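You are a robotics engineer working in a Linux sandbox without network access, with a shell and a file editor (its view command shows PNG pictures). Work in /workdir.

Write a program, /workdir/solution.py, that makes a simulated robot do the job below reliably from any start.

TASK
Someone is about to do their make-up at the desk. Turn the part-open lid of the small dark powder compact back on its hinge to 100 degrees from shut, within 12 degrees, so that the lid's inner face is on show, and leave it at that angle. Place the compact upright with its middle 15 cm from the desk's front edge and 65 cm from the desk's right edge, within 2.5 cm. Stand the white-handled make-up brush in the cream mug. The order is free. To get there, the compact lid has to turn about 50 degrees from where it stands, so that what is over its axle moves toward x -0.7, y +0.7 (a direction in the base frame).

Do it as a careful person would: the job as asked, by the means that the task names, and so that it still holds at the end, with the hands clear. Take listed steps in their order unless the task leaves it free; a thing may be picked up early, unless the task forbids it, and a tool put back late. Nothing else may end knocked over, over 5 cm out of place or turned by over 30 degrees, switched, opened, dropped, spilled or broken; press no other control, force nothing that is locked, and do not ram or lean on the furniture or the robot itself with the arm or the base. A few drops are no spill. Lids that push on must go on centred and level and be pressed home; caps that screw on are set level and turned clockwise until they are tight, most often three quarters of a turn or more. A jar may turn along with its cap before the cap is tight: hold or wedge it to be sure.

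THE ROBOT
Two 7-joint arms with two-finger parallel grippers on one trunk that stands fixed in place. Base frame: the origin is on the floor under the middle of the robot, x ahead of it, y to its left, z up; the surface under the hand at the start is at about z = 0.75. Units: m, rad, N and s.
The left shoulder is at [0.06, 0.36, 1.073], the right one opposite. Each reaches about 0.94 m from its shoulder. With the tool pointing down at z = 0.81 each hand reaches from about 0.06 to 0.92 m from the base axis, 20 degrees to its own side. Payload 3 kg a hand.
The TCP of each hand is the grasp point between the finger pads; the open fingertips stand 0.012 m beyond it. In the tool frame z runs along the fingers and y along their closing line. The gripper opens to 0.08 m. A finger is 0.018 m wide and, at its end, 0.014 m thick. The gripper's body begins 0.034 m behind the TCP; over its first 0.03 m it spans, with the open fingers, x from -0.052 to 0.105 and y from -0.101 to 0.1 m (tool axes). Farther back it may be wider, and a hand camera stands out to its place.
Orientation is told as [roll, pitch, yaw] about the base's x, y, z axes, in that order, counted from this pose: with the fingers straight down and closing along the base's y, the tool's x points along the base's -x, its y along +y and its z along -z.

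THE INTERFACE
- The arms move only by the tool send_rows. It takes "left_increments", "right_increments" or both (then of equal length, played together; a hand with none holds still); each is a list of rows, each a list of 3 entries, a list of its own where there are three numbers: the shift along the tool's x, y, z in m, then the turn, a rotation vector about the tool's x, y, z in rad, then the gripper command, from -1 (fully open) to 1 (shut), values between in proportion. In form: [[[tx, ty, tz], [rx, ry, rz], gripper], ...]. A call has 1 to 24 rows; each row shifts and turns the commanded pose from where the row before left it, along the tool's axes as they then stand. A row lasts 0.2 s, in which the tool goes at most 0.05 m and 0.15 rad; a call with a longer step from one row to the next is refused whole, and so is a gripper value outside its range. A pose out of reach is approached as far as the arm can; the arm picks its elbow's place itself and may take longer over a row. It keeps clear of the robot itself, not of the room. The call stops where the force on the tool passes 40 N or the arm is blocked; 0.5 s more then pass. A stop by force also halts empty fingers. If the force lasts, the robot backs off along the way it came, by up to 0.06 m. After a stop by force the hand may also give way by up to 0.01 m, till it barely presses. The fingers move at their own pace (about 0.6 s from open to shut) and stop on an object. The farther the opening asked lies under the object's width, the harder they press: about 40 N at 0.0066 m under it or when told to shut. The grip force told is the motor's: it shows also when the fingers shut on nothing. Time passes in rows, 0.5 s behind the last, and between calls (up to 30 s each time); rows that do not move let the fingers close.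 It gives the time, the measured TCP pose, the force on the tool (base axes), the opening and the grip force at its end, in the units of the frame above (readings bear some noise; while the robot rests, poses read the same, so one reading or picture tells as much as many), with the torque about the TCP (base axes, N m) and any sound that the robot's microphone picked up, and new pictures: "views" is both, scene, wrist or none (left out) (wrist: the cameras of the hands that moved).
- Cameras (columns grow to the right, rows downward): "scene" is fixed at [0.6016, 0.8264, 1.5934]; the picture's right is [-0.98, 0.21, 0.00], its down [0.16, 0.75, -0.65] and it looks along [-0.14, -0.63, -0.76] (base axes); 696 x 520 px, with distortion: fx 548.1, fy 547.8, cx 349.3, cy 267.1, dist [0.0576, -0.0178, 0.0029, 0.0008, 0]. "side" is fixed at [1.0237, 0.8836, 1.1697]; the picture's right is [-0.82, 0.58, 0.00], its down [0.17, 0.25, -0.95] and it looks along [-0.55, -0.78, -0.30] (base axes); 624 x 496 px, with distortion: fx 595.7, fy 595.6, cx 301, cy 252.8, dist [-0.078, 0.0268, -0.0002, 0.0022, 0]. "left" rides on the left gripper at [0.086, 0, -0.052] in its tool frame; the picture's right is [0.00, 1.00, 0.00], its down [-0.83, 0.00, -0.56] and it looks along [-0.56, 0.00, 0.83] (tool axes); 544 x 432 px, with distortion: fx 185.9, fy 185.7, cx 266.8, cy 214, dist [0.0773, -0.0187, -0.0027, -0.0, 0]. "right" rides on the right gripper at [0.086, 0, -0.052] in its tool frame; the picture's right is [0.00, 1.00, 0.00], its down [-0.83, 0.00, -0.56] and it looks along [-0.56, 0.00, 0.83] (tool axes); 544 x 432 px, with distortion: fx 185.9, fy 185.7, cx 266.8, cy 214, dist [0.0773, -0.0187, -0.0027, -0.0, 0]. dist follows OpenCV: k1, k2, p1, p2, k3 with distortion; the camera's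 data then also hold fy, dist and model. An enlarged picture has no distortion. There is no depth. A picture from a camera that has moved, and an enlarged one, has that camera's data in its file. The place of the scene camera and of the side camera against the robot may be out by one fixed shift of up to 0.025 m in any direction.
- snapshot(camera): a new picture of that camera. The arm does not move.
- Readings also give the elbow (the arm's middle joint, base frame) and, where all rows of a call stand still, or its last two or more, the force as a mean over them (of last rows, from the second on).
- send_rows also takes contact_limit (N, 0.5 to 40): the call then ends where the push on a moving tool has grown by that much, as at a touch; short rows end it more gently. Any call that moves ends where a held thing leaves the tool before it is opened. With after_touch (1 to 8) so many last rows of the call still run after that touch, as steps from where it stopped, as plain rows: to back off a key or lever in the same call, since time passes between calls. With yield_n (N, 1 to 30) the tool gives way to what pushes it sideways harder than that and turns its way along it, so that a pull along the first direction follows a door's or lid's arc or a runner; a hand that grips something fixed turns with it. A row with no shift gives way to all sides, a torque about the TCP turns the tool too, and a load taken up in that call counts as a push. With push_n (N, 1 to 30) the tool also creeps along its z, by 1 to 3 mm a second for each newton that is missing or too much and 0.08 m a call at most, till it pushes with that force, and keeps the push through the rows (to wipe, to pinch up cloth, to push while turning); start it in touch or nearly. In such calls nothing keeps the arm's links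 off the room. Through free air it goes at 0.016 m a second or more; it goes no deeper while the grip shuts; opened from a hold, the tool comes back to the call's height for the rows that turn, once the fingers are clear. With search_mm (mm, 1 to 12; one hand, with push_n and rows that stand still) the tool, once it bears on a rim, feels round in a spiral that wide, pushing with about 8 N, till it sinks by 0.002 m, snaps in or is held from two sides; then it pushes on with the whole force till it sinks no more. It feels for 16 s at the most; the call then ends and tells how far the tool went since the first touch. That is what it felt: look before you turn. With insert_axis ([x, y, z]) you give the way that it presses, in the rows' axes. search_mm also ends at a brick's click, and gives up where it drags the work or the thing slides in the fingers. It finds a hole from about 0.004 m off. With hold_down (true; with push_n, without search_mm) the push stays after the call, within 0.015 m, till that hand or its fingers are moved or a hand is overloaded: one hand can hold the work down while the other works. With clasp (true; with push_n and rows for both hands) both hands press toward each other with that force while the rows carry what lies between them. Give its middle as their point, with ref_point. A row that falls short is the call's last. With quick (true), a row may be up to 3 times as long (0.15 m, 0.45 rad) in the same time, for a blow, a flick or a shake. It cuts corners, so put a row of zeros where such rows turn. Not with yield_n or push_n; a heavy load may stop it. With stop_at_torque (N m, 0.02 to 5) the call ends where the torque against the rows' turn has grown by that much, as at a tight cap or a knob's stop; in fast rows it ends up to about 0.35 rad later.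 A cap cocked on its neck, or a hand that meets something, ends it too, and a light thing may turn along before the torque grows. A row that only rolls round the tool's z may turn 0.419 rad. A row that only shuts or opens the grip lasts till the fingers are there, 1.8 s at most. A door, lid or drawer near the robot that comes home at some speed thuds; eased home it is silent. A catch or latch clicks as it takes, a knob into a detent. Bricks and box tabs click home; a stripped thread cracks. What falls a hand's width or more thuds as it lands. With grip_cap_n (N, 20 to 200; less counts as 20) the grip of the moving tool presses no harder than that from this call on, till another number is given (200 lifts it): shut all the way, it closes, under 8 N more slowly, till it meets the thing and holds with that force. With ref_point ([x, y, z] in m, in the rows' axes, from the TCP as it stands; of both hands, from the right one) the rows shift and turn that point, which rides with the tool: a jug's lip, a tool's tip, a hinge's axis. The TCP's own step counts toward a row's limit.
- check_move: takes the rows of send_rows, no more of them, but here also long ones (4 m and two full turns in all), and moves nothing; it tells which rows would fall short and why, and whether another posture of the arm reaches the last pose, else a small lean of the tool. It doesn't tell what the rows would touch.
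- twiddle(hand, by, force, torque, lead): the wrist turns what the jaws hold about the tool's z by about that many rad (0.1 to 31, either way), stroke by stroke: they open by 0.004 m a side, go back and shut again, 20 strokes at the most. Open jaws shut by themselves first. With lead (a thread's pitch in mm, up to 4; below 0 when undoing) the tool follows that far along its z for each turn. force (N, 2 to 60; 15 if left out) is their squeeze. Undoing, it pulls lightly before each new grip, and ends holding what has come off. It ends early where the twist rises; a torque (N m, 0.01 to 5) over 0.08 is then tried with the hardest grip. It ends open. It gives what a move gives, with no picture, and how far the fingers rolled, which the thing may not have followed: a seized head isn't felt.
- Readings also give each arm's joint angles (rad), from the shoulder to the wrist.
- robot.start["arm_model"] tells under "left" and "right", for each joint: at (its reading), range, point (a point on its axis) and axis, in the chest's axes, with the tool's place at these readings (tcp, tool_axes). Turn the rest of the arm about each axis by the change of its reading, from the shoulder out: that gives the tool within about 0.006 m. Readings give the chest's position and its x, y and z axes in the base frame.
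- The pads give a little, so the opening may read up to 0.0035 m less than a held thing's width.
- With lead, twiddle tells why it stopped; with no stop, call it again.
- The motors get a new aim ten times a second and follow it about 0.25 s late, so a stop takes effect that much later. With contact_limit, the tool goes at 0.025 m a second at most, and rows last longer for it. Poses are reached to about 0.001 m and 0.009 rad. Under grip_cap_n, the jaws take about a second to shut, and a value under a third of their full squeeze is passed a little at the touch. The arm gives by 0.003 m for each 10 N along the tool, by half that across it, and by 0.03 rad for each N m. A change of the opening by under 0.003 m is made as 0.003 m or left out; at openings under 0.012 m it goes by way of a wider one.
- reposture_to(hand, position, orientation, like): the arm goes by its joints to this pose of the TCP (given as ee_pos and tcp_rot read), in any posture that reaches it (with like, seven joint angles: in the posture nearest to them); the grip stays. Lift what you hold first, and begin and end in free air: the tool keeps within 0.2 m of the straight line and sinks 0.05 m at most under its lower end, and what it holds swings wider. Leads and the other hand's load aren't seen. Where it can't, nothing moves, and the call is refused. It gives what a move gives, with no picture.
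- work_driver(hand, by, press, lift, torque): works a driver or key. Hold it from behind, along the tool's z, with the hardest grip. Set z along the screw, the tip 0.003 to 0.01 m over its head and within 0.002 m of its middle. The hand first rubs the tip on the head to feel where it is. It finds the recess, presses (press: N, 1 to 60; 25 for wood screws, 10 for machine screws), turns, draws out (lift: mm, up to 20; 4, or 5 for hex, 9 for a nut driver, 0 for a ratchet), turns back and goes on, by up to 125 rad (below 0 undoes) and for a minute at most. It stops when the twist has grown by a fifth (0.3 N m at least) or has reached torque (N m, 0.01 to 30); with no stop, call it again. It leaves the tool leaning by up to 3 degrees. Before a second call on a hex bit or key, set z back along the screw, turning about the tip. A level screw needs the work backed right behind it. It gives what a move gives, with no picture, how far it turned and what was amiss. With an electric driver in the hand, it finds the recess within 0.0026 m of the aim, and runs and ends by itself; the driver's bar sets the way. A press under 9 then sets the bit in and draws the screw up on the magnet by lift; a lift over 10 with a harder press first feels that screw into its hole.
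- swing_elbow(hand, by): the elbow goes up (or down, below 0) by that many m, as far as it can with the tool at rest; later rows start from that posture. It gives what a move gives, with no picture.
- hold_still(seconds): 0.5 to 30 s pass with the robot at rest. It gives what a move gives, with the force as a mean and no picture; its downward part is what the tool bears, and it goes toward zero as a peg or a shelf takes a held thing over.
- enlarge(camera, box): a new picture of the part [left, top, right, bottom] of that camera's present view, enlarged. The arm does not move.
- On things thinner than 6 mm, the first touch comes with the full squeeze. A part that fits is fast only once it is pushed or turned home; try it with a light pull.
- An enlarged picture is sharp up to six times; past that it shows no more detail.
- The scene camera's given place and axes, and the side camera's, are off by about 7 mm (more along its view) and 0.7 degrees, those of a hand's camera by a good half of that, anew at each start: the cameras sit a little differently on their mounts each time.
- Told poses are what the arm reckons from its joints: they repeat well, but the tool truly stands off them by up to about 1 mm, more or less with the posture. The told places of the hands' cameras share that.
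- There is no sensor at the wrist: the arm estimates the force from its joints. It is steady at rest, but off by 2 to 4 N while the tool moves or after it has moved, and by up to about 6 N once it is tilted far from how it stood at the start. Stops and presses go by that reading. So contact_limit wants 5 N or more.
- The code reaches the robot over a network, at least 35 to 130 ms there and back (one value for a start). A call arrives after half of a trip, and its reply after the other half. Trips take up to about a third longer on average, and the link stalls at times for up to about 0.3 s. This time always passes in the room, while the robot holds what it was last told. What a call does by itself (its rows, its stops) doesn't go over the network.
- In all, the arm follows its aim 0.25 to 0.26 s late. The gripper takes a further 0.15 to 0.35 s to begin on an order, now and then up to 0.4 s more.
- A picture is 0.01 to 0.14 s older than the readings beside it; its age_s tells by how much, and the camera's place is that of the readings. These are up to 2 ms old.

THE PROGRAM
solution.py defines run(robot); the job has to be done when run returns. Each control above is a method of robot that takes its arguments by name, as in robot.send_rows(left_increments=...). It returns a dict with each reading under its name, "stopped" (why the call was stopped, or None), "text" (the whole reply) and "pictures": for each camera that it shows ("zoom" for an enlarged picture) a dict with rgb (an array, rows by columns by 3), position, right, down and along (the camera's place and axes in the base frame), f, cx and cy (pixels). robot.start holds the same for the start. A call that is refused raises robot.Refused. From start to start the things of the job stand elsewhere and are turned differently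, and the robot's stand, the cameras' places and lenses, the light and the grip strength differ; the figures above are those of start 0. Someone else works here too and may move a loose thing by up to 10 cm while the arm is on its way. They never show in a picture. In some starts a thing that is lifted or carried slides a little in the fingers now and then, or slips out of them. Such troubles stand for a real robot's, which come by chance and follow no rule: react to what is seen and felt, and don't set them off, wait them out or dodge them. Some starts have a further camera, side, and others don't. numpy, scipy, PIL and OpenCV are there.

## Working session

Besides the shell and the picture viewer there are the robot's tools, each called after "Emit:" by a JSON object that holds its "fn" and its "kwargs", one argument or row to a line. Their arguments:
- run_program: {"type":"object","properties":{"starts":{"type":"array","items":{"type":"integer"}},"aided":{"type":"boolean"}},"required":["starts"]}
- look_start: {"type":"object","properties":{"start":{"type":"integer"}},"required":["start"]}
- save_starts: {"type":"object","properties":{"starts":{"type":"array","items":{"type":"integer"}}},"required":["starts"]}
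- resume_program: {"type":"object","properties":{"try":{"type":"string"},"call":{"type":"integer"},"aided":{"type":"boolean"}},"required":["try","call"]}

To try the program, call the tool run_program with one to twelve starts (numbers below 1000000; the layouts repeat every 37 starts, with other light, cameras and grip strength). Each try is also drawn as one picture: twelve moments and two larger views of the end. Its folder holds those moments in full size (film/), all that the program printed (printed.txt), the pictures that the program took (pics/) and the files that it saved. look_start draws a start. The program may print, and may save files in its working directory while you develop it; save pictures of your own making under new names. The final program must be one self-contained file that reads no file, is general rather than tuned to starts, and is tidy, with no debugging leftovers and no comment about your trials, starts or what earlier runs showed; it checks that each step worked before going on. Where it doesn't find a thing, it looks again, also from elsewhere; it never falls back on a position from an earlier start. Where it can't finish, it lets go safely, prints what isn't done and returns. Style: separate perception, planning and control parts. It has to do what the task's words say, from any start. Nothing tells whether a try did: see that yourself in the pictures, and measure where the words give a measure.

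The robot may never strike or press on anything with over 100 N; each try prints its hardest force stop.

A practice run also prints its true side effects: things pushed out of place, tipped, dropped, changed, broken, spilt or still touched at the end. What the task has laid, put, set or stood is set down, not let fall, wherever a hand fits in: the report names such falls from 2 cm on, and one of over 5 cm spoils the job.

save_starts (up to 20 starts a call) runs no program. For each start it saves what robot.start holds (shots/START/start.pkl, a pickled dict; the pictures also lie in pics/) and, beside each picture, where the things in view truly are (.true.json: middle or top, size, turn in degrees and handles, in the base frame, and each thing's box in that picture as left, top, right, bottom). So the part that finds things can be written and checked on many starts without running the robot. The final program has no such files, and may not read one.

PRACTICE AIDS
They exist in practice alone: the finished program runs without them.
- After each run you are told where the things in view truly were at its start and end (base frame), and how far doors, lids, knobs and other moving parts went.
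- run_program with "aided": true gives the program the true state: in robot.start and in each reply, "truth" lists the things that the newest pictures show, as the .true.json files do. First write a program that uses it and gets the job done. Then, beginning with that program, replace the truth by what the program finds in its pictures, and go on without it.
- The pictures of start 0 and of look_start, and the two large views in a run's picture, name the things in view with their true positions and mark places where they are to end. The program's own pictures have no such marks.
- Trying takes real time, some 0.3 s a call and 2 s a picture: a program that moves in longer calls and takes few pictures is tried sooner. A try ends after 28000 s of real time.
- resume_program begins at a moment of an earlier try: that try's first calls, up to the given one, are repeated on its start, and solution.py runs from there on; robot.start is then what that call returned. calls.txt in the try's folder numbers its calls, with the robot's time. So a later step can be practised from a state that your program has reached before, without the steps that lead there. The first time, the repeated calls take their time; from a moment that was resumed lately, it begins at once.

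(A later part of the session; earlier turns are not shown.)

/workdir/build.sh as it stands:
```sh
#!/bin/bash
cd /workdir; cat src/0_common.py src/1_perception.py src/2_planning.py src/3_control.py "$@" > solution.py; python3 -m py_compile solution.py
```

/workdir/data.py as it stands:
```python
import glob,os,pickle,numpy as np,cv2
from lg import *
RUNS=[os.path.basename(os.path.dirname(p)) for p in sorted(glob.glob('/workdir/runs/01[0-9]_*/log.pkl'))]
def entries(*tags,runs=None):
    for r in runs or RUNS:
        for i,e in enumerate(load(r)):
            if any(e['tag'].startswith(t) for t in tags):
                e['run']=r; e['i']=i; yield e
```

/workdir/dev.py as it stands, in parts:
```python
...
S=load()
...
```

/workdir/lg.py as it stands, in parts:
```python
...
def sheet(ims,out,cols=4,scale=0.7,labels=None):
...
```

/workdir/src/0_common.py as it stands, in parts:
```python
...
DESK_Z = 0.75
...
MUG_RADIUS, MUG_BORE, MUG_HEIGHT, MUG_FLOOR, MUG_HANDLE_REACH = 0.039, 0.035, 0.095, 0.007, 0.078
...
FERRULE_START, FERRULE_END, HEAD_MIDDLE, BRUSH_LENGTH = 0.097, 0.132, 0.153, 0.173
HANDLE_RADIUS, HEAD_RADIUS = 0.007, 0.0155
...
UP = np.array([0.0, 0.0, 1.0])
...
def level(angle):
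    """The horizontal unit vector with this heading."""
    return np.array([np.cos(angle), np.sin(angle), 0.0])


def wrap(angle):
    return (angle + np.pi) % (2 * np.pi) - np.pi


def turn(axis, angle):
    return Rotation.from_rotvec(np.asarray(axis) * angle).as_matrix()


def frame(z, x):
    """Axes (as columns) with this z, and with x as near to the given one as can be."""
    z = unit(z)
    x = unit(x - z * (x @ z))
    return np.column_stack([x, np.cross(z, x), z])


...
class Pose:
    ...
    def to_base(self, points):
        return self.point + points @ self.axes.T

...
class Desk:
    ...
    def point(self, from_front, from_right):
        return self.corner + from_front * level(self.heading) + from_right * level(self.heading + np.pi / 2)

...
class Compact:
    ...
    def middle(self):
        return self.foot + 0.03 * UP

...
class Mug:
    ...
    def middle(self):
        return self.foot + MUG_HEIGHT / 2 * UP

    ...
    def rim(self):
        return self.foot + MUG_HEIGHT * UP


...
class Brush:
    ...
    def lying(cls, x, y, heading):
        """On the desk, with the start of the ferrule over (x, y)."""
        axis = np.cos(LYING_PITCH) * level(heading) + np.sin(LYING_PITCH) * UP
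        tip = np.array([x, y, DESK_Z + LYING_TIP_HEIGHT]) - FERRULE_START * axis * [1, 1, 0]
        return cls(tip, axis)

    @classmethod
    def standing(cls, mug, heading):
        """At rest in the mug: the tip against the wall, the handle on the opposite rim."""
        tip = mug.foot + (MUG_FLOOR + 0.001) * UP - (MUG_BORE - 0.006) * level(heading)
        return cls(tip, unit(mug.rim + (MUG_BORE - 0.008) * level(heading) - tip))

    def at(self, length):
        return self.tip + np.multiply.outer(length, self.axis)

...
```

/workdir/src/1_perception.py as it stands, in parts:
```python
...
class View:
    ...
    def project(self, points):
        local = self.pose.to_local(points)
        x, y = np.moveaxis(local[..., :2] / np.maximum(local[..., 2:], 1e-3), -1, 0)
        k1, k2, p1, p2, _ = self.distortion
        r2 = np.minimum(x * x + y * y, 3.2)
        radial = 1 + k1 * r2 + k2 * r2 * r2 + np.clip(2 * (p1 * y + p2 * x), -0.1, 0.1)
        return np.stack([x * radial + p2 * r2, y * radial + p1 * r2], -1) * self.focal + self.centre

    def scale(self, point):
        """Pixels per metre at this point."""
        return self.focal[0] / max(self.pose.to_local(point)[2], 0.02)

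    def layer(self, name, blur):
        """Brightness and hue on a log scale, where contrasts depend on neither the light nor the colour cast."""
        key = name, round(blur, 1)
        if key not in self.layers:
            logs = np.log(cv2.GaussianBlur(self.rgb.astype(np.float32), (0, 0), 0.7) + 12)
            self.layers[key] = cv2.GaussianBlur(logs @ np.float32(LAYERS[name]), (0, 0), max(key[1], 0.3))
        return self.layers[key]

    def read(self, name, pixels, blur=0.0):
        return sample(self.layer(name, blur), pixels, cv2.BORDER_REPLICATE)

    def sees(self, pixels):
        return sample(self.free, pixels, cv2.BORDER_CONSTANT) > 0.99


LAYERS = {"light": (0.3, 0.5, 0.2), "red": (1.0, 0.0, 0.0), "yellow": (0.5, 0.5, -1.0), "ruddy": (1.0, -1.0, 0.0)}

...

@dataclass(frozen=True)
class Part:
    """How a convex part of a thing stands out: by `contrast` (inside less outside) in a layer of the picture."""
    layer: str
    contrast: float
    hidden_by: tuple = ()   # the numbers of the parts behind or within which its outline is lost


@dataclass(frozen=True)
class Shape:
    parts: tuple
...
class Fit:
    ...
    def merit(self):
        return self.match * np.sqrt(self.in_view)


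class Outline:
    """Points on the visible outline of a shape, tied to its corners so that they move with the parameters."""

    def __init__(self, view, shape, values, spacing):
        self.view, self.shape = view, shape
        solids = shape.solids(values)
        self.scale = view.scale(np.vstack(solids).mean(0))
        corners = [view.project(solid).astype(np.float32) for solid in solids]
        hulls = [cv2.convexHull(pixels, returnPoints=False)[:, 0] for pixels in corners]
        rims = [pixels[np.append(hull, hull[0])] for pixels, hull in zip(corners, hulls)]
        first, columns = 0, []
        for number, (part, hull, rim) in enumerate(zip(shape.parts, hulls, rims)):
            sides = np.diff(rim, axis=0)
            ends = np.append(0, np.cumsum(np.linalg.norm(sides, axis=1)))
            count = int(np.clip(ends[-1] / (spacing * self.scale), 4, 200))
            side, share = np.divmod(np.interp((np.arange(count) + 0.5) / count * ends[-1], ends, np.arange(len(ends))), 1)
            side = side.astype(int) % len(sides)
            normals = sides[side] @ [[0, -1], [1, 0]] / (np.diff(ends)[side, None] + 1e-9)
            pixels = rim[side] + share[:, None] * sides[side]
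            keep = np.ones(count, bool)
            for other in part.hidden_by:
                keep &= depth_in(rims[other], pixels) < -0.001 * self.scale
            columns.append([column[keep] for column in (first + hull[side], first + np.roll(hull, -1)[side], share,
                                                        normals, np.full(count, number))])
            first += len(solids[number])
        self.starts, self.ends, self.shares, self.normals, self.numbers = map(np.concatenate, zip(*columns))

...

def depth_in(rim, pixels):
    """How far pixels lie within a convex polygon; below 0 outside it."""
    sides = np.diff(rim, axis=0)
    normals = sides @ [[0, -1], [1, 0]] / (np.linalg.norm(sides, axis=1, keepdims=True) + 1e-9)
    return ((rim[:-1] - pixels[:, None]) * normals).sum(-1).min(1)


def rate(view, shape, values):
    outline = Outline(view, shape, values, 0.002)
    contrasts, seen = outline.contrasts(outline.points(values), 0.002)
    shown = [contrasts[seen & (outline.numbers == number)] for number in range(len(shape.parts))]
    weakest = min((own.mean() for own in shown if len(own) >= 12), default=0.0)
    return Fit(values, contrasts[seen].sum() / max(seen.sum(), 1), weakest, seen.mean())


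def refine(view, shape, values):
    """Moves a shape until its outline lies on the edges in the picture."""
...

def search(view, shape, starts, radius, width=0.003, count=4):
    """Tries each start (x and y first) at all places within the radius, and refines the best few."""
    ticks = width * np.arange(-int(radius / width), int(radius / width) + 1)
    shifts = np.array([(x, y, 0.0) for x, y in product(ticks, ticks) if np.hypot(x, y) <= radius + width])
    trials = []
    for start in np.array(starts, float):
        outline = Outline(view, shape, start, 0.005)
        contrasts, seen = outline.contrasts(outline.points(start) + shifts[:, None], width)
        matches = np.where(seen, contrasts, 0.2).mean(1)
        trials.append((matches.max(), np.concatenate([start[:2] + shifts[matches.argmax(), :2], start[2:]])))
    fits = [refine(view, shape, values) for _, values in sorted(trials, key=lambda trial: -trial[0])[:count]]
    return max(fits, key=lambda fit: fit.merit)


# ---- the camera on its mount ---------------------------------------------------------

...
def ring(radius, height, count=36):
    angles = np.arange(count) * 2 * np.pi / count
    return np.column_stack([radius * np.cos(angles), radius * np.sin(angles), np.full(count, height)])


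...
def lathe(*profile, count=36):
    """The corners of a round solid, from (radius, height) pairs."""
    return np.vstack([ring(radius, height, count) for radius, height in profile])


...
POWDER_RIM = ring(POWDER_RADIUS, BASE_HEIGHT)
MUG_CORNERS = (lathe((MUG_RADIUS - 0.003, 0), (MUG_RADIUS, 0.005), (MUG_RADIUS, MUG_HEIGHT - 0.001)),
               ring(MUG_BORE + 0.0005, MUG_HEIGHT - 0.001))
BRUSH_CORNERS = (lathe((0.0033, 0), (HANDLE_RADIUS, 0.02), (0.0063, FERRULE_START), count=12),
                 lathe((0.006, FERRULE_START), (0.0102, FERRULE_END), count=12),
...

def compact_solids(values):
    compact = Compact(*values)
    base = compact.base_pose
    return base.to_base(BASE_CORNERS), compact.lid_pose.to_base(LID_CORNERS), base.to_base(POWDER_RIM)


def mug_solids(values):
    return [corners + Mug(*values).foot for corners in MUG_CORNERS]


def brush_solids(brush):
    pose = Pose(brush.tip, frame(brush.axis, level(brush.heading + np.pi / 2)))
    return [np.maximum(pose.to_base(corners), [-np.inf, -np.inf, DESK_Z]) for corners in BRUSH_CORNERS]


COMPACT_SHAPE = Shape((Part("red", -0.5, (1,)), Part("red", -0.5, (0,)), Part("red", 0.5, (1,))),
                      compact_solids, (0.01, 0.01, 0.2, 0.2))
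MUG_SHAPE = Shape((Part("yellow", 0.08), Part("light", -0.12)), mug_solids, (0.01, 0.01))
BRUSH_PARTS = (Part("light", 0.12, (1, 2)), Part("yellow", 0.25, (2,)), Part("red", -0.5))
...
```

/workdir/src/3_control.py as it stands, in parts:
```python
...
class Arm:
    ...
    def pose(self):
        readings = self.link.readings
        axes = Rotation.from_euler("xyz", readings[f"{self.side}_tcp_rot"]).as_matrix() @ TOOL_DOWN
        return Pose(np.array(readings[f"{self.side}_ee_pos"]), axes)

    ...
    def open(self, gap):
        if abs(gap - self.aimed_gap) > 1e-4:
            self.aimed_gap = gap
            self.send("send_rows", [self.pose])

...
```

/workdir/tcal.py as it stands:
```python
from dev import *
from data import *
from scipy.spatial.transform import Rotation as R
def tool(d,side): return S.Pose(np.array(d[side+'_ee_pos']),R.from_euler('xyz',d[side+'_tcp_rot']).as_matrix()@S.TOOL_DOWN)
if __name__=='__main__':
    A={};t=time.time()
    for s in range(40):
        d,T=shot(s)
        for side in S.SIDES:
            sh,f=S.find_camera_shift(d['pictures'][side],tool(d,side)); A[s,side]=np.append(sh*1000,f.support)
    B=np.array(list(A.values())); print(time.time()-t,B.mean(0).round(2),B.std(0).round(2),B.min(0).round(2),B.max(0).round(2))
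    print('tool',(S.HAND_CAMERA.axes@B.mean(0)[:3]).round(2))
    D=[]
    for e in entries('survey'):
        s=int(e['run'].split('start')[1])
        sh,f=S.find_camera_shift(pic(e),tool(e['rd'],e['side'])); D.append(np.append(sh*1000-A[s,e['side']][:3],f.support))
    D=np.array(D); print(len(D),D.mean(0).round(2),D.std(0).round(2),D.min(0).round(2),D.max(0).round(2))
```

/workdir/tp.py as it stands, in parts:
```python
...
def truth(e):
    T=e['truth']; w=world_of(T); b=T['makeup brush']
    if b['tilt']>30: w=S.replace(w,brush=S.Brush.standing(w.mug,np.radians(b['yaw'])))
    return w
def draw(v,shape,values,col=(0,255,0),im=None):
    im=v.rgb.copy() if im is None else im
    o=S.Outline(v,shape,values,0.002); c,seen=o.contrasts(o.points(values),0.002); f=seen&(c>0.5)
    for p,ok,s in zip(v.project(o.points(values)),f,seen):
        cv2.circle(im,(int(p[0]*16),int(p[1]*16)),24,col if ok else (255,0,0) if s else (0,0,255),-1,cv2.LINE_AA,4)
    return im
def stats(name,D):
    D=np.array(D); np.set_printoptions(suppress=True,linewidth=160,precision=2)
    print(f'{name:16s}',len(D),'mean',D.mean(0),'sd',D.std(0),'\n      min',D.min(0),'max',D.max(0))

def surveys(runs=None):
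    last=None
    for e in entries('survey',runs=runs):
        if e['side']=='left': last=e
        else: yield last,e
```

View /workdir/v/t.png

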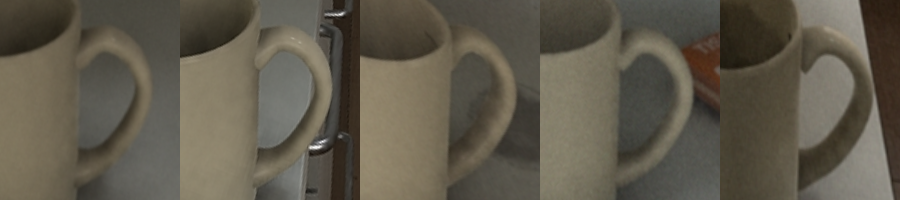

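```bash
cd /workdir && python3 - <<'EOF'
p='src/0_common.py'; s=open(p).read()
s=s.replace('''    def standing(cls, mug, heading):
        """At rest in the mug: the tip against the wall, the handle on the opposite rim."""
        tip = mug.foot + (MUG_FLOOR + 0.001) * UP - (MUG_BORE - 0.006) * level(heading)
''','''    def standing(cls, mug, heading, splay=MUG_BORE - 0.006):
        """At rest in the mug: the handle on the rim, the tip `splay` from the middle toward the opposite wall."""
        tip = mug.foot + (MUG_FLOOR + 0.001) * UP - splay * level(heading)
''')
open(p,'w').write(s)
p='src/1_perception.py'; s=open(p).read()
s=s.replace('''LAYERS = {"light": (0.3, 0.5, 0.2), "red": (1.0, 0.0, 0.0), "yellow": (0.5, 0.5, -1.0), "ruddy": (1.0, -1.0, 0.0)}''',
'''LAYERS = {"light": (0.3, 0.5, 0.2), "red": (1, 0, 0), "blue": (0, 0, 1),
          "yellow": (0.5, 0.5, -1), "cream": (0.5, 0.6, -1), "ruddy": (1, -1, 0)}''')
i=s.index('MUG_CORNERS = '); j=s.index('BRUSH_CORNERS = ')
s=s[:i]+'''MUG_BODY = lathe((MUG_RADIUS - 0.003, 0), (MUG_RADIUS, 0.005), (MUG_RADIUS, MUG_HEIGHT - 0.001))
MUG_MOUTH = ring(MUG_BORE + 0.0005, MUG_HEIGHT - 0.001)
MUG_HANDLE = np.vstack([ring(0.006, 0, 8) @ turn(level(0), tip) + [reach, 0, height]
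                        for reach, height in ((0.036, 0.078), (0.051, 0.08), (0.063, 0.073), (0.0705, 0.056),
                                              (0.067, 0.038), (0.054, 0.02), (0.036, 0.011))
                        for tip in (0, np.pi / 2)])
'''+s[j:]
i=s.index('def mug_solids'); j=s.index('def brush_solids')
s=s[:i]+'''def mug_solids(values):
    return [corners + Mug(*values).foot for corners in (MUG_BODY, MUG_MOUTH)]


def handle_solids(values):
    mug = Mug(*values)
    return MUG_BODY + mug.foot, MUG_HANDLE @ turn(UP, -mug.handle) + mug.foot


'''+s[j:]
i=s.index('MUG_SHAPE = ')
s=s[:i]+'''MUG_SHAPE = Shape((Part("cream", 0.08), Part("blue", -0.12)), mug_solids, (0.01, 0.01))
HANDLE_SHAPE = Shape((Part("cream", 0.08), Part("cream", 0.08, (0,))), handle_solids, (0.001, 0.001, 0.2))
LYING_SHAPE = Shape((Part("light", 0.12, (1, 2)), Part("yellow", 0.25, (2,)), Part("red", -0.5)),
                    lambda values: brush_solids(Brush.lying(*values)), (0.01, 0.01, 0.2))
STANDING_SHAPE = Shape((Part("red", 0.25, (1,)), Part("red", -0.5)),
                       lambda values: brush_solids(Brush.standing(Mug(*values[:2]), *values[2:]))[1:],
                       (0.002, 0.002, 0.2, 0.005))


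def circle(count):
    return np.arange(count) * 2 * np.pi / count


def find_compact(view, near):
    starts = [(*near[:2], heading, lid) for heading in circle(24) for lid in np.radians(np.linspace(0, 112.5, 10))]
    return search(view, COMPACT_SHAPE, starts, 0.035, 0.004, 5)


def find_mug(view, near):
    return search(view, MUG_SHAPE, [near[:2]], 0.05, 0.002)


def find_mug_handle(view, mug):
    scores = []
    for heading in circle(72):
        outline = Outline(view, HANDLE_SHAPE, (mug.x, mug.y, heading), 0.002)
        contrasts, seen = outline.contrasts(outline.points((mug.x, mug.y, heading)), 0.003)
        scores.append((contrasts - 0.3)[seen & (outline.numbers == 1)].sum())
    return circle(72)[np.argmax(scores)], max(scores)


def find_lying_brush(view, head):
    starts = [(*(head - (HEAD_MIDDLE - FERRULE_START) * level(heading))[:2], heading) for heading in circle(72)]
    return search(view, LYING_SHAPE, starts, 0.024)


def find_standing_brush(view, mug):
    starts = [(mug.x, mug.y, heading, splay) for heading in circle(48) for splay in (0.029, 0.02, 0.01, 0.0)]
    return search(view, STANDING_SHAPE, starts, 0.003)


def spots(views, desk, tint, height):
    """Places on the desk that may hold something dark or cream, the likeliest first."""
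    step = 0.004
    depths, alongs = np.meshgrid(np.arange(0.006, 0.46, step), np.arange(0.01, 1.5, step), indexing="ij")
    points, found = desk.point(depths[..., None], alongs[..., None]), []
    for view in views:
        pixels = view.project(points)
        seen = view.sees(pixels)
        bare = seen & (depths < 0.25)
        if bare.sum() < 100:
            continue
        layers = {}
        for name in ("red", "yellow", "ruddy"):
            values = view.read(name, pixels)
            usual = np.median(values[bare])
            layers[name] = np.where(seen, values - usual, 0.0).astype(np.float32)
        ground = cv2.medianBlur(np.clip(128 + 60 * layers["red"], 0, 255).astype(np.uint8), 35) / 60 - 128 / 60
        layers["red"] = layers["red"] - ground
        weight = cv2.GaussianBlur(seen.astype(np.float32), (0, 0), 0.016 / step)
        share = cv2.GaussianBlur(np.float32(seen * tint(**layers)), (0, 0), 0.016 / step) / np.maximum(weight, 0.6)
        for cell in zip(*np.nonzero((share == cv2.dilate(share, np.ones((19, 19)))) & (share > 0.12))):
            ray = view.pose.point - points[cell]
            place = points[cell] + ray * height / ray[2]
            found.append((share[cell] - 4 * max(0.0, depths[cell] - 0.28), place))
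    places = []
    for _, place in sorted(found, key=lambda spot: -spot[0]):
        if all(np.linalg.norm(place - other) > 0.03 for other in places):
            places.append(place)
    return places


def dark_tint(red, yellow, ruddy):
    return (red < -0.55) & (ruddy > -0.12) & (ruddy < 0.5)


def cream_tint(red, yellow, ruddy):
    return (yellow > 0.06) & (yellow < 0.4) & (ruddy > -0.03) & (ruddy < 0.5 * yellow)
'''
open(p,'w').write(s)
EOF
cat > t1.py <<'EOF'
from tp import *
t=time.time();R=[]
for a,b in surveys():
    V=[view(a),view(b)]; w=truth(b); d=w.desk
    dk=S.spots(V,d,S.dark_tint,0.02); cr=S.spots(V,d,S.cream_tint,0.05)
    def rk(L,p):
        D=[np.linalg.norm((q-p)[:2]) for q in L]; ok=[i for i,x in enumerate(D) if x<0.045]
        return [ok[0],D[ok[0]]*1000] if ok else [99,0]
    r=rk(dk,w.compact.foot)+(rk(dk,w.brush.at(S.HEAD_MIDDLE)) if not w.brush.stands else [0,0])+rk(cr,w.mug.foot)+[len(dk),len(cr)]
    R.append(r)
    if max(r[0],r[2],r[4])>2: print(a['run'],a['i'],np.round(r))
stats('spots',R); print(time.time()-t)
EOF
python3 t1.py
cat > t2.py <<'EOF'
from tp import *
rng=np.random.default_rng(0); G={}
def add(k,f,*x): G.setdefault(k,[]).append([f.match,f.weakest,f.in_view,*x])
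t=time.time()
for n,e in enumerate(entries('far')):
    v=view(e); w=truth(e); name=e['tag'][4:]; nz=np.append(rng.normal(0,0.008,2),0)
    if name=='compact':
        if n%2: continue
        c=w.compact; f=S.find_compact(v,c.foot+nz); d=f.values-[c.x,c.y,c.heading,c.lid]; add('compact',f,*d[:2]*1000,*np.degrees(S.wrap(d[2:])))
        add('x brush on compact',S.find_lying_brush(v,c.foot+nz)); add('x mug on compact',S.find_mug(v,c.foot+nz))
    if name=='mug':
        m=w.mug; f=S.find_mug(v,m.foot+nz); h,sc=S.find_mug_handle(v,S.Mug(*f.values)); add('mug'+'+brush'*int(w.brush.stands),f,*(f.values-[m.x,m.y])*1000,np.degrees(S.wrap(h-m.handle)),sc)
        if not w.brush.stands:
            add('x standing on mug',S.find_standing_brush(v,m)); add('x compact on mug',S.find_compact(v,m.foot)); add('x brush on mug',S.find_lying_brush(v,m.foot))
    if name=='brush':
        b=w.brush; h=b.at(S.HEAD_MIDDLE)
        if b.stands:
            if n%2: continue
            f=S.find_standing_brush(v,w.mug); add('standing',f,np.degrees(S.wrap(f.values[2]-b.heading)),f.values[3]*1000)
            r=v.pose.point-h; add('x lying on standing',S.find_lying_brush(v,h-r*(h[2]-0.77)/r[2]))
        else:
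            f=S.find_lying_brush(v,h+nz); d=f.values-[*b.middle[:2],b.heading]; add('lying',f,*d[:2]*1000,np.degrees(S.wrap(d[2])))
            add('x compact on brush',S.find_compact(v,h+nz)); add('x mug on brush',S.find_mug(v,h+nz))
for k in sorted(G): stats(k,G[k])
print(time.time()-t)
EOF
python3 t2.py
```

```text
010_start1 15 [ 2. 27.  0.  0. 99.  0.  6.  8.]
011_start21 0 [ 0. 11.  2.  3. 99.  0.  3.  7.]
011_start3 23 [ 3. 20.  0.  0.  0. 20.  4.  5.]
011_start3 31 [ 3. 36.  0.  0.  0. 26.  4.  4.]
012_start10 18 [ 0.  5.  0.  0.  3. 35.  3.  7.]
012_start10 27 [ 0. 32.  0.  0.  3. 23.  5.  8.]
012_start10 36 [ 0. 23.  0.  0.  3. 35.  5.  7.]
spots            65 mean [ 1.11 25.69  0.28  1.85  3.65 27.15  4.11  6.28] sd [ 0.96  9.95  0.62  3.6  17.01 10.76  0.83  1.23] 
      min [0.   4.64 0.   0.   0.   0.   2.   4.  ] max [ 3.   42.76  2.   15.55 99.   44.48  6.    9.  ]
8.628983497619629Traceback (most recent call last):
  File "/workdir/t2.py", line 14, in <module>
    add('x standing on mug',S.find_standing_brush(v,m)); add('x compact on mug',S.find_compact(v,m.foot)); add('x brush on mug',S.find_lying_brush(v,m.foot))
                                                                                ~~~~~~~~~~~~~~^^^^^^^^^^
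  File "/workdir/src/1_perception.py", line 324, in find_compact
    return search(view, COMPACT_SHAPE, starts, 0.035, 0.004, 5)
  File "/workdir/src/1_perception.py", line 192, in search
    fits = [refine(view, shape, values) for _, values in sorted(trials, key=lambda trial: -trial[0])[:count]]
            ~~~~~~^^^^^^^^^^^^^^^^^^^^^
  File "/workdir/src/1_perception.py", line 173, in refine
    targets, found = outline.edges(values, reach)
                     ~~~~~~~~~~~~~^^^^^^^^^^^^^^^
  File "/workdir/src/1_perception.py", line 146, in edges
    found = self.view.sees(pixels) & (peak > 0.3) & (abs(fine) < 2)
            ~~~~~~~~~~~~~~^^^^^^^^
  File "/workdir/src/1_perception.py", line 47, in sees
    return sample(self.free, pixels, cv2.BORDER_CONSTANT) > 0.99
           ~~~~~~^^^^^^^^^^^^^^^^^^^^^^^^^^^^^^^^^^^^^^^^
  File "/workdir/src/1_perception.py", line 56, in sample
    grid = grid.reshape(-1, *grid.shape[-2:])
ValueError: cannot reshape array of size 0 into shape (0,2)
```

```bash
cd /workdir && python3 - <<'EOF'
p='src/1_perception.py'; s=open(p).read()
s=s.replace("keep &= depth_in(rims[other], pixels) < -0.001 * self.scale","keep &= ~encloses(rims[other], pixels + 0.002 * self.scale * normals)")
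i=s.index('def depth_in'); j=s.index('def rate(')
s=s[:i]+'''def encloses(rim, pixels):
    """Whether pixels lie within a convex polygon."""
    return (((rim[:-1] - pixels[:, None]) * (np.diff(rim, axis=0) @ [[0, -1], [1, 0]])).sum(-1) >= 0).all(1)


'''+s[j:]
open(p,'w').write(s)
EOF
cat > t3.py <<'EOF'
from tp import *
ims=[]
for a,b in surveys():
    if (a['run'],a['i']) in (('010_start1',15),('011_start21',0),('012_start10',18)):
        v=view(a); w=truth(b); im=v.rgb.copy()
        for k,p in enumerate(S.spots([v,view(b)],w.desk,S.cream_tint,0.05)):
            q=v.project(p).astype(int); cv2.putText(im,str(k),tuple(q),0,0.4,(0,255,0))
        ims.append(im)
        y=v.layer('yellow',0.5); r=v.layer('ruddy',0.5); y=y-np.median(y[140:230]); r=r-np.median(r[140:230])
        ims.append(np.clip(np.dstack([128+r*600,128+y*600,255*S.cream_tint(0,y,r)]),0,255))
sheet(ims,'s',cols=4,scale=0.8)
EOF
python3 t3.py; python3 t2.py
```

```text
compact          33 mean [  0.93   0.87   0.98  -0.5    0.09  -5.65 -20.71] sd [ 0.07  0.13  0.05  2.16  3.23 53.51 38.14] 
      min [   0.69    0.46    0.82   -4.2   -12.82  -90.76 -109.8 ] max [  1.     1.     1.     2.88   5.15 178.74   1.33]
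lying            19 mean [ 0.84  0.66  0.99 -1.38 -0.13 -0.44] sd [0.05 0.14 0.03 2.04 2.07 0.68] 
      min [ 0.74  0.34  0.86 -4.96 -4.63 -1.9 ] max [0.93 0.84 1.   2.98 3.13 0.41]
mug              19 mean [ 0.92  0.88  1.   -0.48 -0.41 -0.58 19.95] sd [0.03 0.03 0.01 1.88 2.64 1.73 6.55] 
      min [ 0.85  0.78  0.98 -3.35 -4.1  -4.    1.82] max [ 0.95  0.93  1.    4.8   5.23  2.   29.13]
mug+brush        46 mean [ 0.83  0.78  1.   -0.61  0.21 -2.48 18.52] sd [ 0.06  0.09  0.01  2.    2.61 11.61  7.3 ] 
      min [  0.66   0.5    0.97  -3.46  -5.13 -33.    -3.01] max [ 0.94  0.93  1.    4.72  5.09 23.   27.91]
standing         26 mean [ 0.63  0.3   0.96 -6.13 26.87] sd [ 0.14  0.26  0.09 33.55 11.88] 
      min [   0.23   -0.18    0.65 -170.51   -6.35] max [ 0.79  0.77  1.   22.06 39.28]
x brush on compact 33 mean [0.3  0.13 0.78] sd [0.06 0.11 0.15] 
      min [ 0.2  -0.01  0.28] max [0.49 0.49 1.  ]
x brush on mug   19 mean [0.27 0.05 0.87] sd [0.05 0.04 0.12] 
      min [ 0.18 -0.01  0.68] max [0.35 0.13 1.  ]
x compact on brush 19 mean [0.38 0.31 0.97] sd [0.06 0.11 0.1 ] 
      min [ 0.27 -0.04  0.6 ] max [0.56 0.56 1.  ]
x compact on mug 19 mean [0.43 0.33 1.  ] sd [0.08 0.17 0.  ] 
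      min [ 0.32 -0.02  1.  ] max [0.57 0.54 1.  ]
x lying on standing 26 mean [0.48 0.29 0.99] sd [0.12 0.16 0.03] 
      min [ 0.17 -0.05  0.87] max [0.6  0.46 1.  ]
x mug on brush   19 mean [0.19 0.04 0.8 ] sd [0.08 0.07 0.25] 
      min [-0.   -0.07  0.32] max [0.34 0.24 1.  ]
x mug on compact 33 mean [0.27 0.05 0.79] sd [0.08 0.12 0.17] 
      min [ 0.12 -0.13  0.36] max [0.54 0.48 1.  ]
x standing on mug 19 mean [0.35 0.32 0.98] sd [0.16 0.25 0.08] 
      min [ 0.15 -0.29  0.63] max [0.6  0.64 1.  ]
209.22849345207214
```

View /workdir/v/s.png

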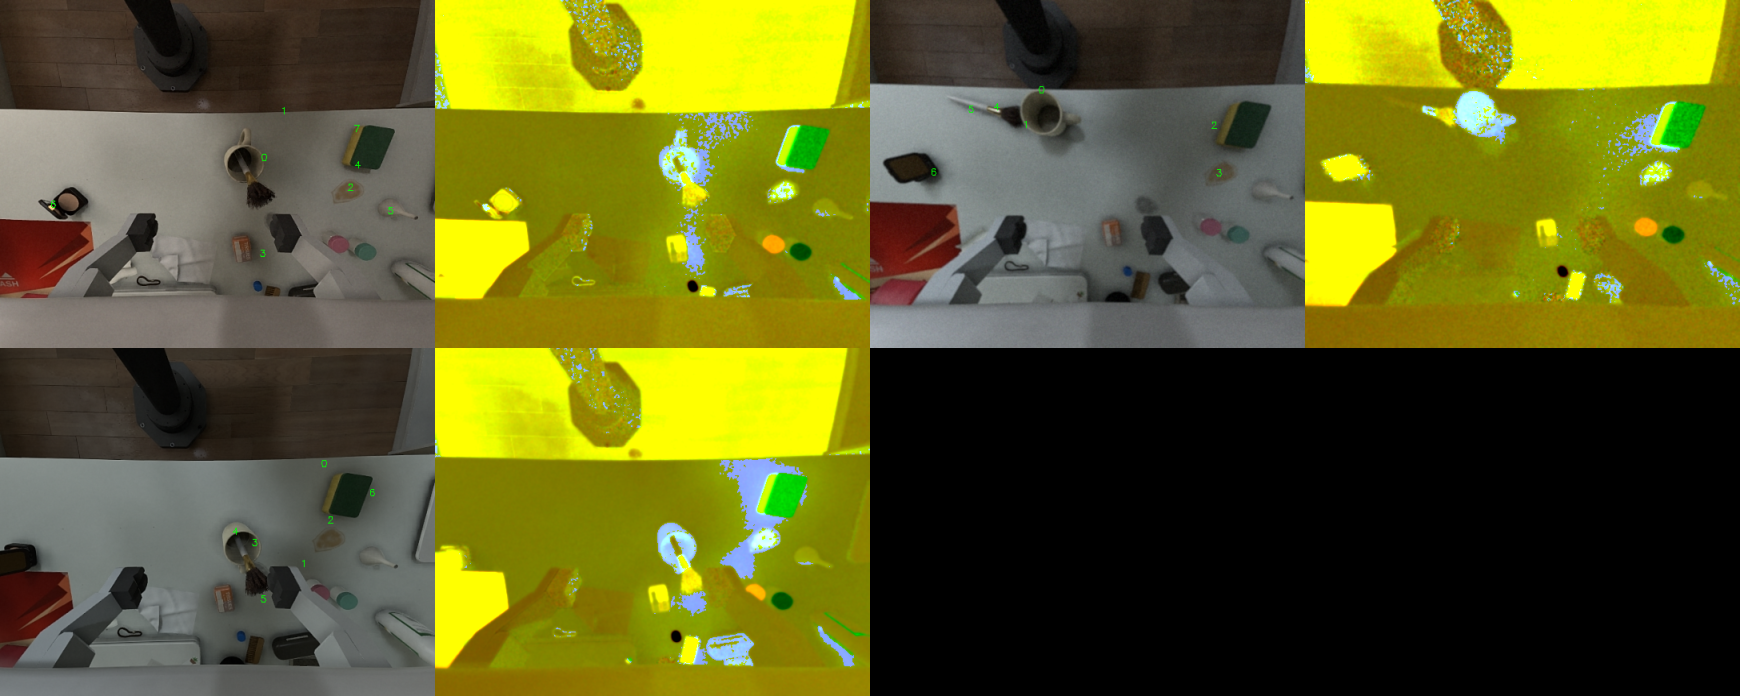

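```bash
cd /workdir && cat > t3.py <<'EOF'
from tp import *
def solids(x):
    m=S.Mug(*x[:2]); ax=np.cos(x[3])*S.level(x[2])+np.sin(x[3])*S.UP
    b=S.Brush(m.foot+x[5]*S.UP-x[4]*S.level(x[2]),ax); r=S.brush_solids(b)
    pose=S.Pose(b.tip,S.frame(b.axis,S.level(b.heading+np.pi/2)))
    return [pose.to_base(S.lathe((0.007,0.04),(0.0063,S.FERRULE_START),count=12))]+r[1:]
sh=S.Shape((S.Part('yellow',-0.1,(1,2)),S.Part('yellow',0.15,(2,)),S.Part('red',-0.5)),solids,(0.0005,0.0005,0.2,0.1,0.005,0.002))
D=[];ims=[]
for e in list(entries('grip released'))+list(entries('far brush'))[::2]:
    w=truth(e)
    if not w.brush.stands: continue
    v=view(e); m=S.refine(v,S.MUG_SHAPE,[w.mug.x,w.mug.y]).values
    f=S.refine(v,sh,[*m,w.brush.heading,np.radians(54),0.031,0.009]); f=S.refine(v,sh,f.values)
    D.append([np.degrees(f.values[3]),*f.values[4:]*1000,f.match,f.weakest])
    if len(D)%5==1: ims.append(draw(v,sh,f.values))
stats('rel',D[:13]); stats('far',D[13:])
sheet(ims[:8],'s',cols=4,scale=0.8)
EOF
python3 t3.py
```

```text
rel              13 mean [56.46 30.17  8.51  0.74  0.39] sd [1.58 4.69 3.59 0.08 0.09] 
      min [53.34 19.   -1.49  0.49  0.2 ] max [58.54 38.7  13.09  0.8   0.55]
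far              26 mean [56.15 31.65  7.61  0.7   0.57] sd [3.48 4.55 5.64 0.25 0.26] 
      min [49.01 25.39 -4.28  0.04 -0.11] max [61.85 41.46 18.13  0.88  0.8 ]
```

View /workdir/v/s.png

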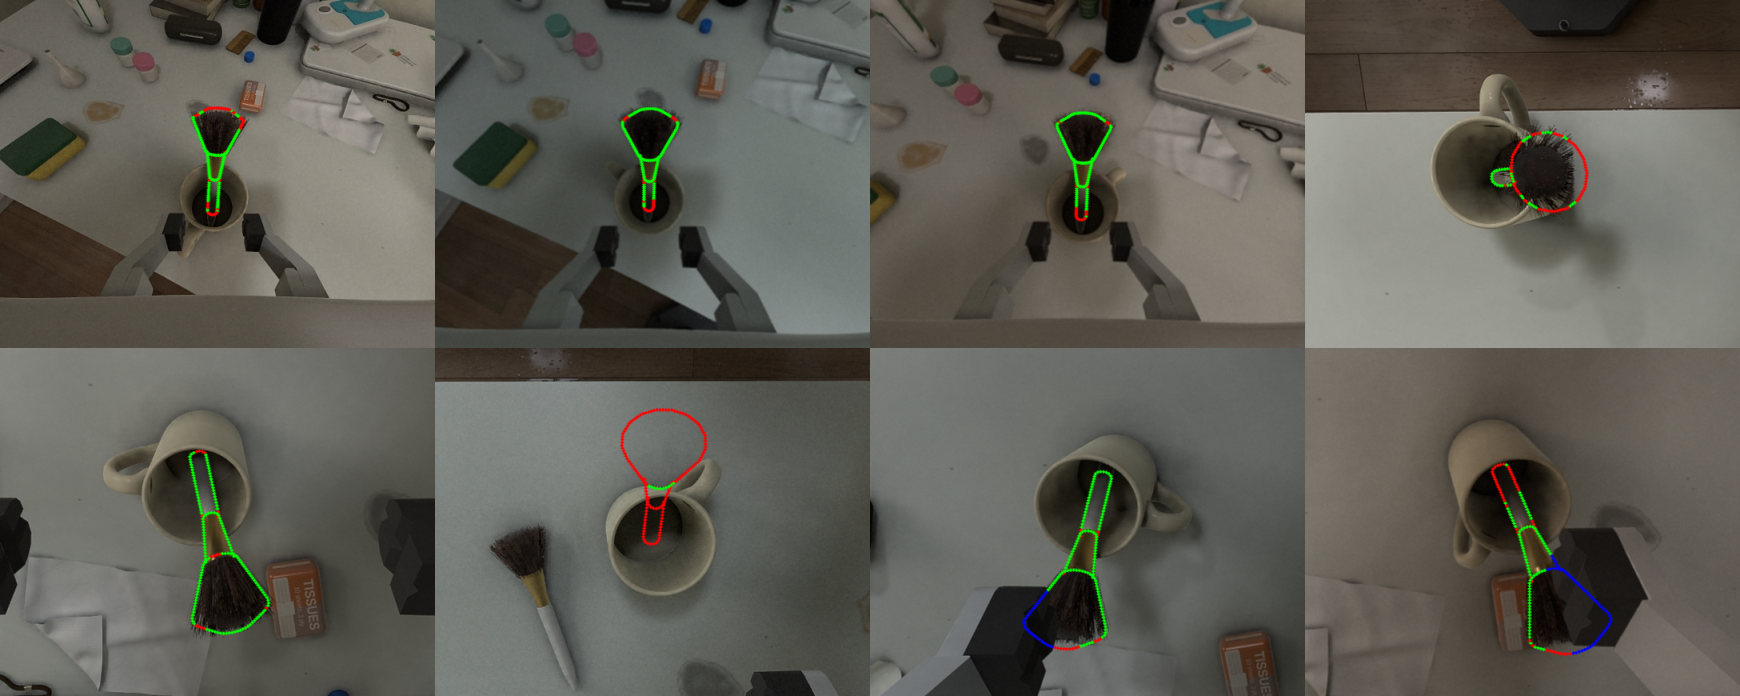

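```bash
cd /workdir && python3 - <<'EOF'
p='src/1_perception.py'; s=open(p).read()
i=s.index('@dataclass(frozen=True)\nclass Fit'); j=s.index('class Outline')
s=s[:i]+'''@dataclass(frozen=True)
class Fit:
    values: np.ndarray
    match: float            # how well the picture bears out the outline that is in view: 1 fully, 0 as by chance
    weakest: float          # the same for the part that does worst
    in_view: float          # share of the outline that is in view
    merit: float            # grows with the length of outline that is borne out


'''+s[j:]
s=s.replace("4, 200))","4, 400))")
s=s.replace("""    return Fit(values, contrasts[seen].sum() / max(seen.sum(), 1), weakest, seen.mean())
""","""    return Fit(values, contrasts[seen].sum() / max(seen.sum(), 1), weakest, seen.mean(), merit(contrasts, seen))
""")
s=s.replace('''def rate(view''','''def merit(contrasts, seen):
    return ((contrasts - 0.4) * seen).sum(-1)


def rate(view''')
i=s.index('def search('); j=s.index('# ---- the camera on its mount')
s=s[:i]+'''def placings(view, shape, starts, radius, width):
    """Each start (x and y first) moved to its best place within the radius, as (merit, values), the best first."""
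    ticks = width * np.arange(-int(radius / width), int(radius / width) + 1)
    shifts = np.array([(x, y, 0.0) for x, y in product(ticks, ticks) if np.hypot(x, y) <= radius + width])
    trials = []
    for start in np.array(starts, float):
        outline = Outline(view, shape, start, 0.006)
        merits = merit(*outline.contrasts(outline.points(start) + shifts[:, None], width))
        trials.append((merits.max(), np.concatenate([start[:2] + shifts[merits.argmax(), :2], start[2:]])))
    return sorted(trials, key=lambda trial: -trial[0])


def search(view, shape, starts, radius, width=0.003, count=4):
    fits = [refine(view, shape, values) for _, values in placings(view, shape, starts, radius, width)[:count]]
    return max(fits, key=lambda fit: fit.merit)


'''+s[j:]
i=s.index('def brush_solids'); j=s.index('COMPACT_SHAPE = ')
s=s[:i]+'''def brush_solids(brush, handle=WHOLE_HANDLE):
    pose = Pose(brush.tip, frame(brush.axis, level(brush.heading + np.pi / 2)))
    return [np.maximum(pose.to_base(corners), [-np.inf, -np.inf, DESK_Z]) for corners in (handle, FERRULE, BRISTLES)]


'''+s[j:]
i=s.index('BRUSH_CORNERS = '); j=s.index('def compact_solids')
s=s[:i]+'''WHOLE_HANDLE = lathe((0.0033, 0), (HANDLE_RADIUS, 0.02), (0.0063, FERRULE_START), count=12)
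UPPER_HANDLE = lathe((HANDLE_RADIUS, 0.055), (0.0063, FERRULE_START), count=12)
FERRULE = lathe((0.006, FERRULE_START), (0.0102, FERRULE_END), count=12)
BRISTLES = lathe((0.012, FERRULE_END), (0.024, 0.165), (0.012, BRUSH_LENGTH), count=16)


'''+s[j:]
i=s.index('STANDING_SHAPE = '); j=s.index('def circle')
s=s[:i]+'''STANDING_SHAPE = Shape((Part("yellow", -0.1, (1, 2)), Part("yellow", 0.15, (2,)), Part("red", -0.5)),
                       lambda values: brush_solids(Brush.standing(Mug(*values[:2]), *values[2:]), UPPER_HANDLE),
                       (0.002, 0.002, 0.2, 0.005))


'''+s[j:]
s=s.replace("return search(view, COMPACT_SHAPE, starts, 0.035, 0.004, 5)","return search(view, COMPACT_SHAPE, starts, 0.045, 0.005, 6)")
s=s.replace("for splay in (0.029, 0.02, 0.01, 0.0)]","for splay in (0.031, 0.02, 0.01, 0.0)]")
i=s.index('def spots(')
s=s[:i]+'''def distinct(ranked):
    """The places of (merit, place) pairs, the best first, without those close to a better one."""
    places = []
    for _, place in sorted(ranked, key=lambda pair: -pair[0]):
        if all(np.linalg.norm(place - other) > 0.03 for other in places):
            places.append(place)
    return places


def mug_spots(views, desk):
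    """Places on the desk where the mug may stand, the likeliest first."""
    centres = [desk.point(depth, along) for depth in np.arange(0.07, 0.4, 0.1) for along in np.arange(0.07, 1.5, 0.1)]
    ranked = []
    for view in views:
        starts = [centre[:2] for centre in centres if view.sees(view.project(centre)) and view.scale(centre) > 300]
        ranked += [(score, Mug(*values).middle) for score, values in placings(view, MUG_SHAPE, starts, 0.07, 0.0035)]
    return distinct(ranked)


def dark_spots(views, desk):
    """Places on the desk that may hold the compact or the bristles, the likeliest first."""
    step, ranked = 0.004, []
    depths, alongs = np.meshgrid(np.arange(0.006, 0.46, step), np.arange(0.01, 1.5, step), indexing="ij")
    points = desk.point(depths[..., None], alongs[..., None])
    for view in views:
        pixels = view.project(points)
        seen = view.sees(pixels)
        bare = seen & (depths < 0.25)
        if not bare.any():
            continue
        red, ruddy = (np.where(seen, values - np.median(values[bare]), 0.0)
                      for values in (view.read("red", pixels), view.read("ruddy", pixels)))
        ground = cv2.medianBlur(np.clip(128 + 60 * red, 0, 255).astype(np.uint8), 35) / 60 - 128 / 60
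        dark = seen & (red - ground < -0.55) & (ruddy > -0.12) & (ruddy < 0.5)
        weight, share = (cv2.GaussianBlur(np.float32(mask), (0, 0), 0.018 / step) for mask in (seen, dark))
        share /= np.maximum(weight, 0.6)
        for cell in zip(*np.nonzero((share == cv2.dilate(share, np.ones((19, 19)))) & (share > 0.1))):
            ray = view.pose.point - points[cell]
            ranked.append((share[cell] - 4 * max(0.0, depths[cell] - 0.3), points[cell] + 0.025 * ray / ray[2]))
    return distinct(ranked)
'''
open(p,'w').write(s)
p='tp.py'; s=open(p).read()
s=s.replace("if b['tilt']>30: w=","if b['centre'][2]>0.8: w=")
open(p,'w').write(s)
EOF
sed -i "s/dk=S.spots(V,d,S.dark_tint,0.02); cr=S.spots(V,d,S.cream_tint,0.05)/dk=S.dark_spots(V,d); cr=S.mug_spots(V,d)/" t1.py
cat > t4.py <<'EOF'
from tp import *
rng=np.random.default_rng(0); G={}
def add(k,f,*x): G.setdefault(k,[]).append([f.match,f.weakest,f.in_view,*x])
for e in entries('look compact','confirm compact','last wide compact','look brush','confirm brush','watch over','watch down','grip released'):
    v=view(e); w=truth(e); tag=e['tag']
    if 'compact' in tag: c=w.compact; sh=S.COMPACT_SHAPE; x=np.array([c.x,c.y,c.heading,c.lid])
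    elif 'brush' in tag: c=w.brush; sh=S.LYING_SHAPE; x=np.array([*c.middle[:2],c.heading])
    elif 'watch' in tag: sh=S.MUG_SHAPE; x=np.array([w.mug.x,w.mug.y])
    else:
        f=S.find_standing_brush(v,w.mug); add(tag,f,np.degrees(S.wrap(f.values[2]-w.brush.heading)),f.values[3]*1000); continue
    p=x.copy(); p[:2]+=rng.normal(0,0.002,2); f=S.search(v,sh,[p],0.012); add(tag,f,*(f.values-x)[:2]*1000,*np.degrees(f.values-x)[2:])
    for k in range(2):
        p=x.copy(); p[:2]+=rng.uniform(0.02,0.06)*S.level(rng.uniform(0,6.3))[:2]; p[2:3]+=rng.normal(0,0.15)
        f=S.search(v,sh,[p],0.012)
        if np.linalg.norm((f.values-x)[:2])>0.006: add(tag+' moved',f,np.linalg.norm((f.values-p)[:2])*1000)
for k in sorted(G): stats(k,G[k])
EOF
(python3 t2.py > o2.txt 2>&1 &) ; python3 t1.py; python3 t4.py; sleep 60; cat o2.txt
```

```text
011_start3 23 [ 3. 13.  0.  0.  0.  3.  4. 63.]
011_start3 31 [ 3. 36.  0.  0.  0.  3.  4. 64.]
012_start13 27 [ 3. 31.  0.  0.  0.  3.  6. 61.]
spots            65 mean [ 1.17 25.05  0.31  3.07  0.    3.37  4.02 58.05] sd [ 0.99 10.72  0.65  5.45  0.    1.56  0.83  3.02] 
      min [ 0.    5.95  0.    0.    0.    0.4   3.   51.  ] max [ 3.   44.73  2.   20.51  0.    8.25  6.   65.  ]
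151.66461825370789
confirm brush    19 mean [ 0.68  0.43  0.74 -0.26 -0.77 -0.44] sd [0.08 0.17 0.07 1.08 1.32 0.58] 
      min [ 0.54  0.15  0.51 -2.98 -4.09 -1.68] max [0.85 0.69 0.92 1.22 1.08 0.47]
confirm brush moved 38 mean [ 0.11 -0.01  0.64 13.8 ] sd [0.12 0.15 0.28 6.88] 
      min [-0.05 -0.4   0.14  3.87] max [ 0.61  0.43  1.   46.52]
confirm compact  32 mean [ 0.97  0.85  1.   -0.06  0.06 -0.15  0.53] sd [0.06 0.39 0.   1.11 0.85 0.41 1.72] 
      min [ 0.78 -0.65  1.   -1.69 -1.51 -0.82 -1.25] max [1.   1.   1.   2.79 1.56 0.99 6.33]
confirm compact moved 58 mean [ 0.15  0.01  0.83 13.41] sd [0.11 0.13 0.18 4.35] 
      min [-0.01 -0.36  0.41  0.8 ] max [ 0.46  0.35  1.   26.57]
grip released    13 mean [ 0.8   0.46  1.   -0.62 28.81] sd [0.02 0.09 0.   1.72 2.78] 
      min [ 0.75  0.35  1.   -3.91 22.83] max [ 0.84  0.65  1.    2.74 32.97]
last wide compact 14 mean [ 0.87  0.74  0.95  0.59 -0.12 -0.27  1.73] sd [0.1  0.19 0.07 0.81 0.88 0.43 2.79] 
      min [ 0.68  0.42  0.83 -0.73 -1.91 -1.1  -1.69] max [0.99 0.97 1.   1.95 1.37 0.48 9.05]
last wide compact moved 25 mean [ 0.24  0.09  0.8  16.14] sd [0.17 0.18 0.15 5.92] 
      min [-0.07 -0.28  0.42  5.79] max [ 0.72  0.59  1.   29.09]
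look brush       19 mean [ 0.82  0.66  1.   -0.01  0.06 -0.15] sd [0.06 0.11 0.   1.41 1.19 0.51] 
      min [ 0.61  0.37  1.   -2.07 -2.05 -1.01] max [0.87 0.82 1.   3.13 2.24 0.93]
look brush moved 38 mean [ 0.16 -0.01  0.91 12.88] sd [0.1  0.13 0.16 4.67] 
      min [ 0.03 -0.45  0.43  2.34] max [ 0.39  0.27  1.   25.17]
look compact     32 mean [ 0.98  0.95  1.   -0.04  0.02 -0.13 -0.07] sd [0.02 0.05 0.   1.13 1.03 0.65 0.36] 
      min [ 0.94  0.82  1.   -1.6  -2.11 -1.   -0.97] max [1.   1.   1.   3.35 1.65 2.03 0.59]
look compact moved 61 mean [ 0.15  0.01  0.86 13.25] sd [0.07 0.07 0.16 4.78] 
      min [ 0.03 -0.14  0.38  1.18] max [ 0.31  0.18  1.   22.34]
watch down       13 mean [ 0.56  0.38  1.    0.75 -0.8 ] sd [0.09 0.15 0.   1.93 3.65] 
      min [ 0.36  0.15  1.   -3.51 -8.15] max [0.75 0.67 1.   3.84 2.54]
watch down moved 25 mean [ 0.1   0.02  1.   12.28] sd [0.06 0.08 0.   3.51] 
      min [-0.05 -0.22  1.    4.67] max [ 0.21  0.16  1.   17.57]
watch over       13 mean [ 0.89  0.78  1.    0.78 -0.81] sd [0.06 0.14 0.   2.   4.02] 
      min [ 0.78  0.56  1.   -3.54 -9.13] max [0.97 0.94 1.   3.85 3.28]
watch over moved 23 mean [ 0.17  0.1   0.98 13.38] sd [0.15 0.13 0.05 3.72] 
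      min [-0.02 -0.11  0.87  6.76] max [ 0.78  0.58  1.   24.51]
compact          33 mean [ 0.95  0.89  0.98 -0.66  0.53  2.38 -3.35] sd [ 0.05  0.1   0.05  2.08  2.1  14.54 18.38] 
      min [   0.76    0.64    0.82   -4.24   -4.15   -1.35 -107.2 ] max [ 1.    1.    1.    3.02  5.14 84.6   1.31]
lying            22 mean [ 0.82  0.63  0.99 -1.46  0.06 -0.12] sd [0.06 0.16 0.03 2.35 2.42 1.34] 
      min [ 0.7   0.24  0.86 -7.13 -5.   -1.56] max [0.93 0.84 1.   2.91 3.74 3.13]
mug              22 mean [ 0.92  0.89  1.   -0.78 -0.16 -0.23 20.29] sd [0.03 0.03 0.01 1.9  2.53 1.83 6.14] 
      min [ 0.85  0.78  0.98 -3.33 -4.1  -4.    1.82] max [ 0.95  0.93  1.    4.79  5.23  2.   29.13]
mug+brush        43 mean [ 0.82  0.77  1.   -0.48  0.13 -2.79 18.3 ] sd [ 0.06  0.09  0.01  1.99  2.69 11.95  7.52] 
      min [  0.66   0.5    0.97  -3.45  -5.07 -33.    -3.01] max [ 0.88  0.86  1.    4.72  5.09 23.   27.91]
standing         24 mean [ 0.79  0.63  0.96 -0.13 29.33] sd [0.11 0.14 0.08 2.32 8.61] 
      min [ 0.45  0.34  0.72 -5.6   2.26] max [ 0.91  0.88  1.    5.68 48.39]
x brush on compact 33 mean [0.32 0.09 0.54] sd [0.08 0.14 0.12] 
      min [ 0.17 -0.01  0.28] max [0.5  0.5  0.87]
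x brush on mug   22 mean [0.26 0.03 0.75] sd [0.05 0.05 0.08] 
      min [ 0.17 -0.03  0.65] max [0.36 0.14 0.93]
x compact on brush 22 mean [0.37 0.26 0.96] sd [0.07 0.13 0.13] 
      min [ 0.27 -0.08  0.41] max [0.59 0.51 1.  ]
x compact on mug 22 mean [0.44 0.39 1.  ] sd [0.08 0.09 0.  ] 
      min [0.33 0.21 1.  ] max [0.57 0.53 1.  ]
x lying on standing 24 mean [0.49 0.3  0.99] sd [0.08 0.17 0.03] 
      min [ 0.24 -0.05  0.88] max [0.6  0.47 1.  ]
x mug on brush   22 mean [0.17 0.04 0.77] sd [0.08 0.06 0.25] 
      min [ 0.   -0.07  0.29] max [0.34 0.24 1.  ]
x mug on compact 33 mean [0.24 0.06 0.64] sd [0.11 0.11 0.21] 
      min [ 0.01 -0.11  0.36] max [0.54 0.47 1.  ]
x standing on mug 22 mean [0.34 0.33 1.  ] sd [0.16 0.21 0.  ] 
      min [ 0.14 -0.11  1.  ] max [0.54 0.59 1.  ]
235.40564155578613
```

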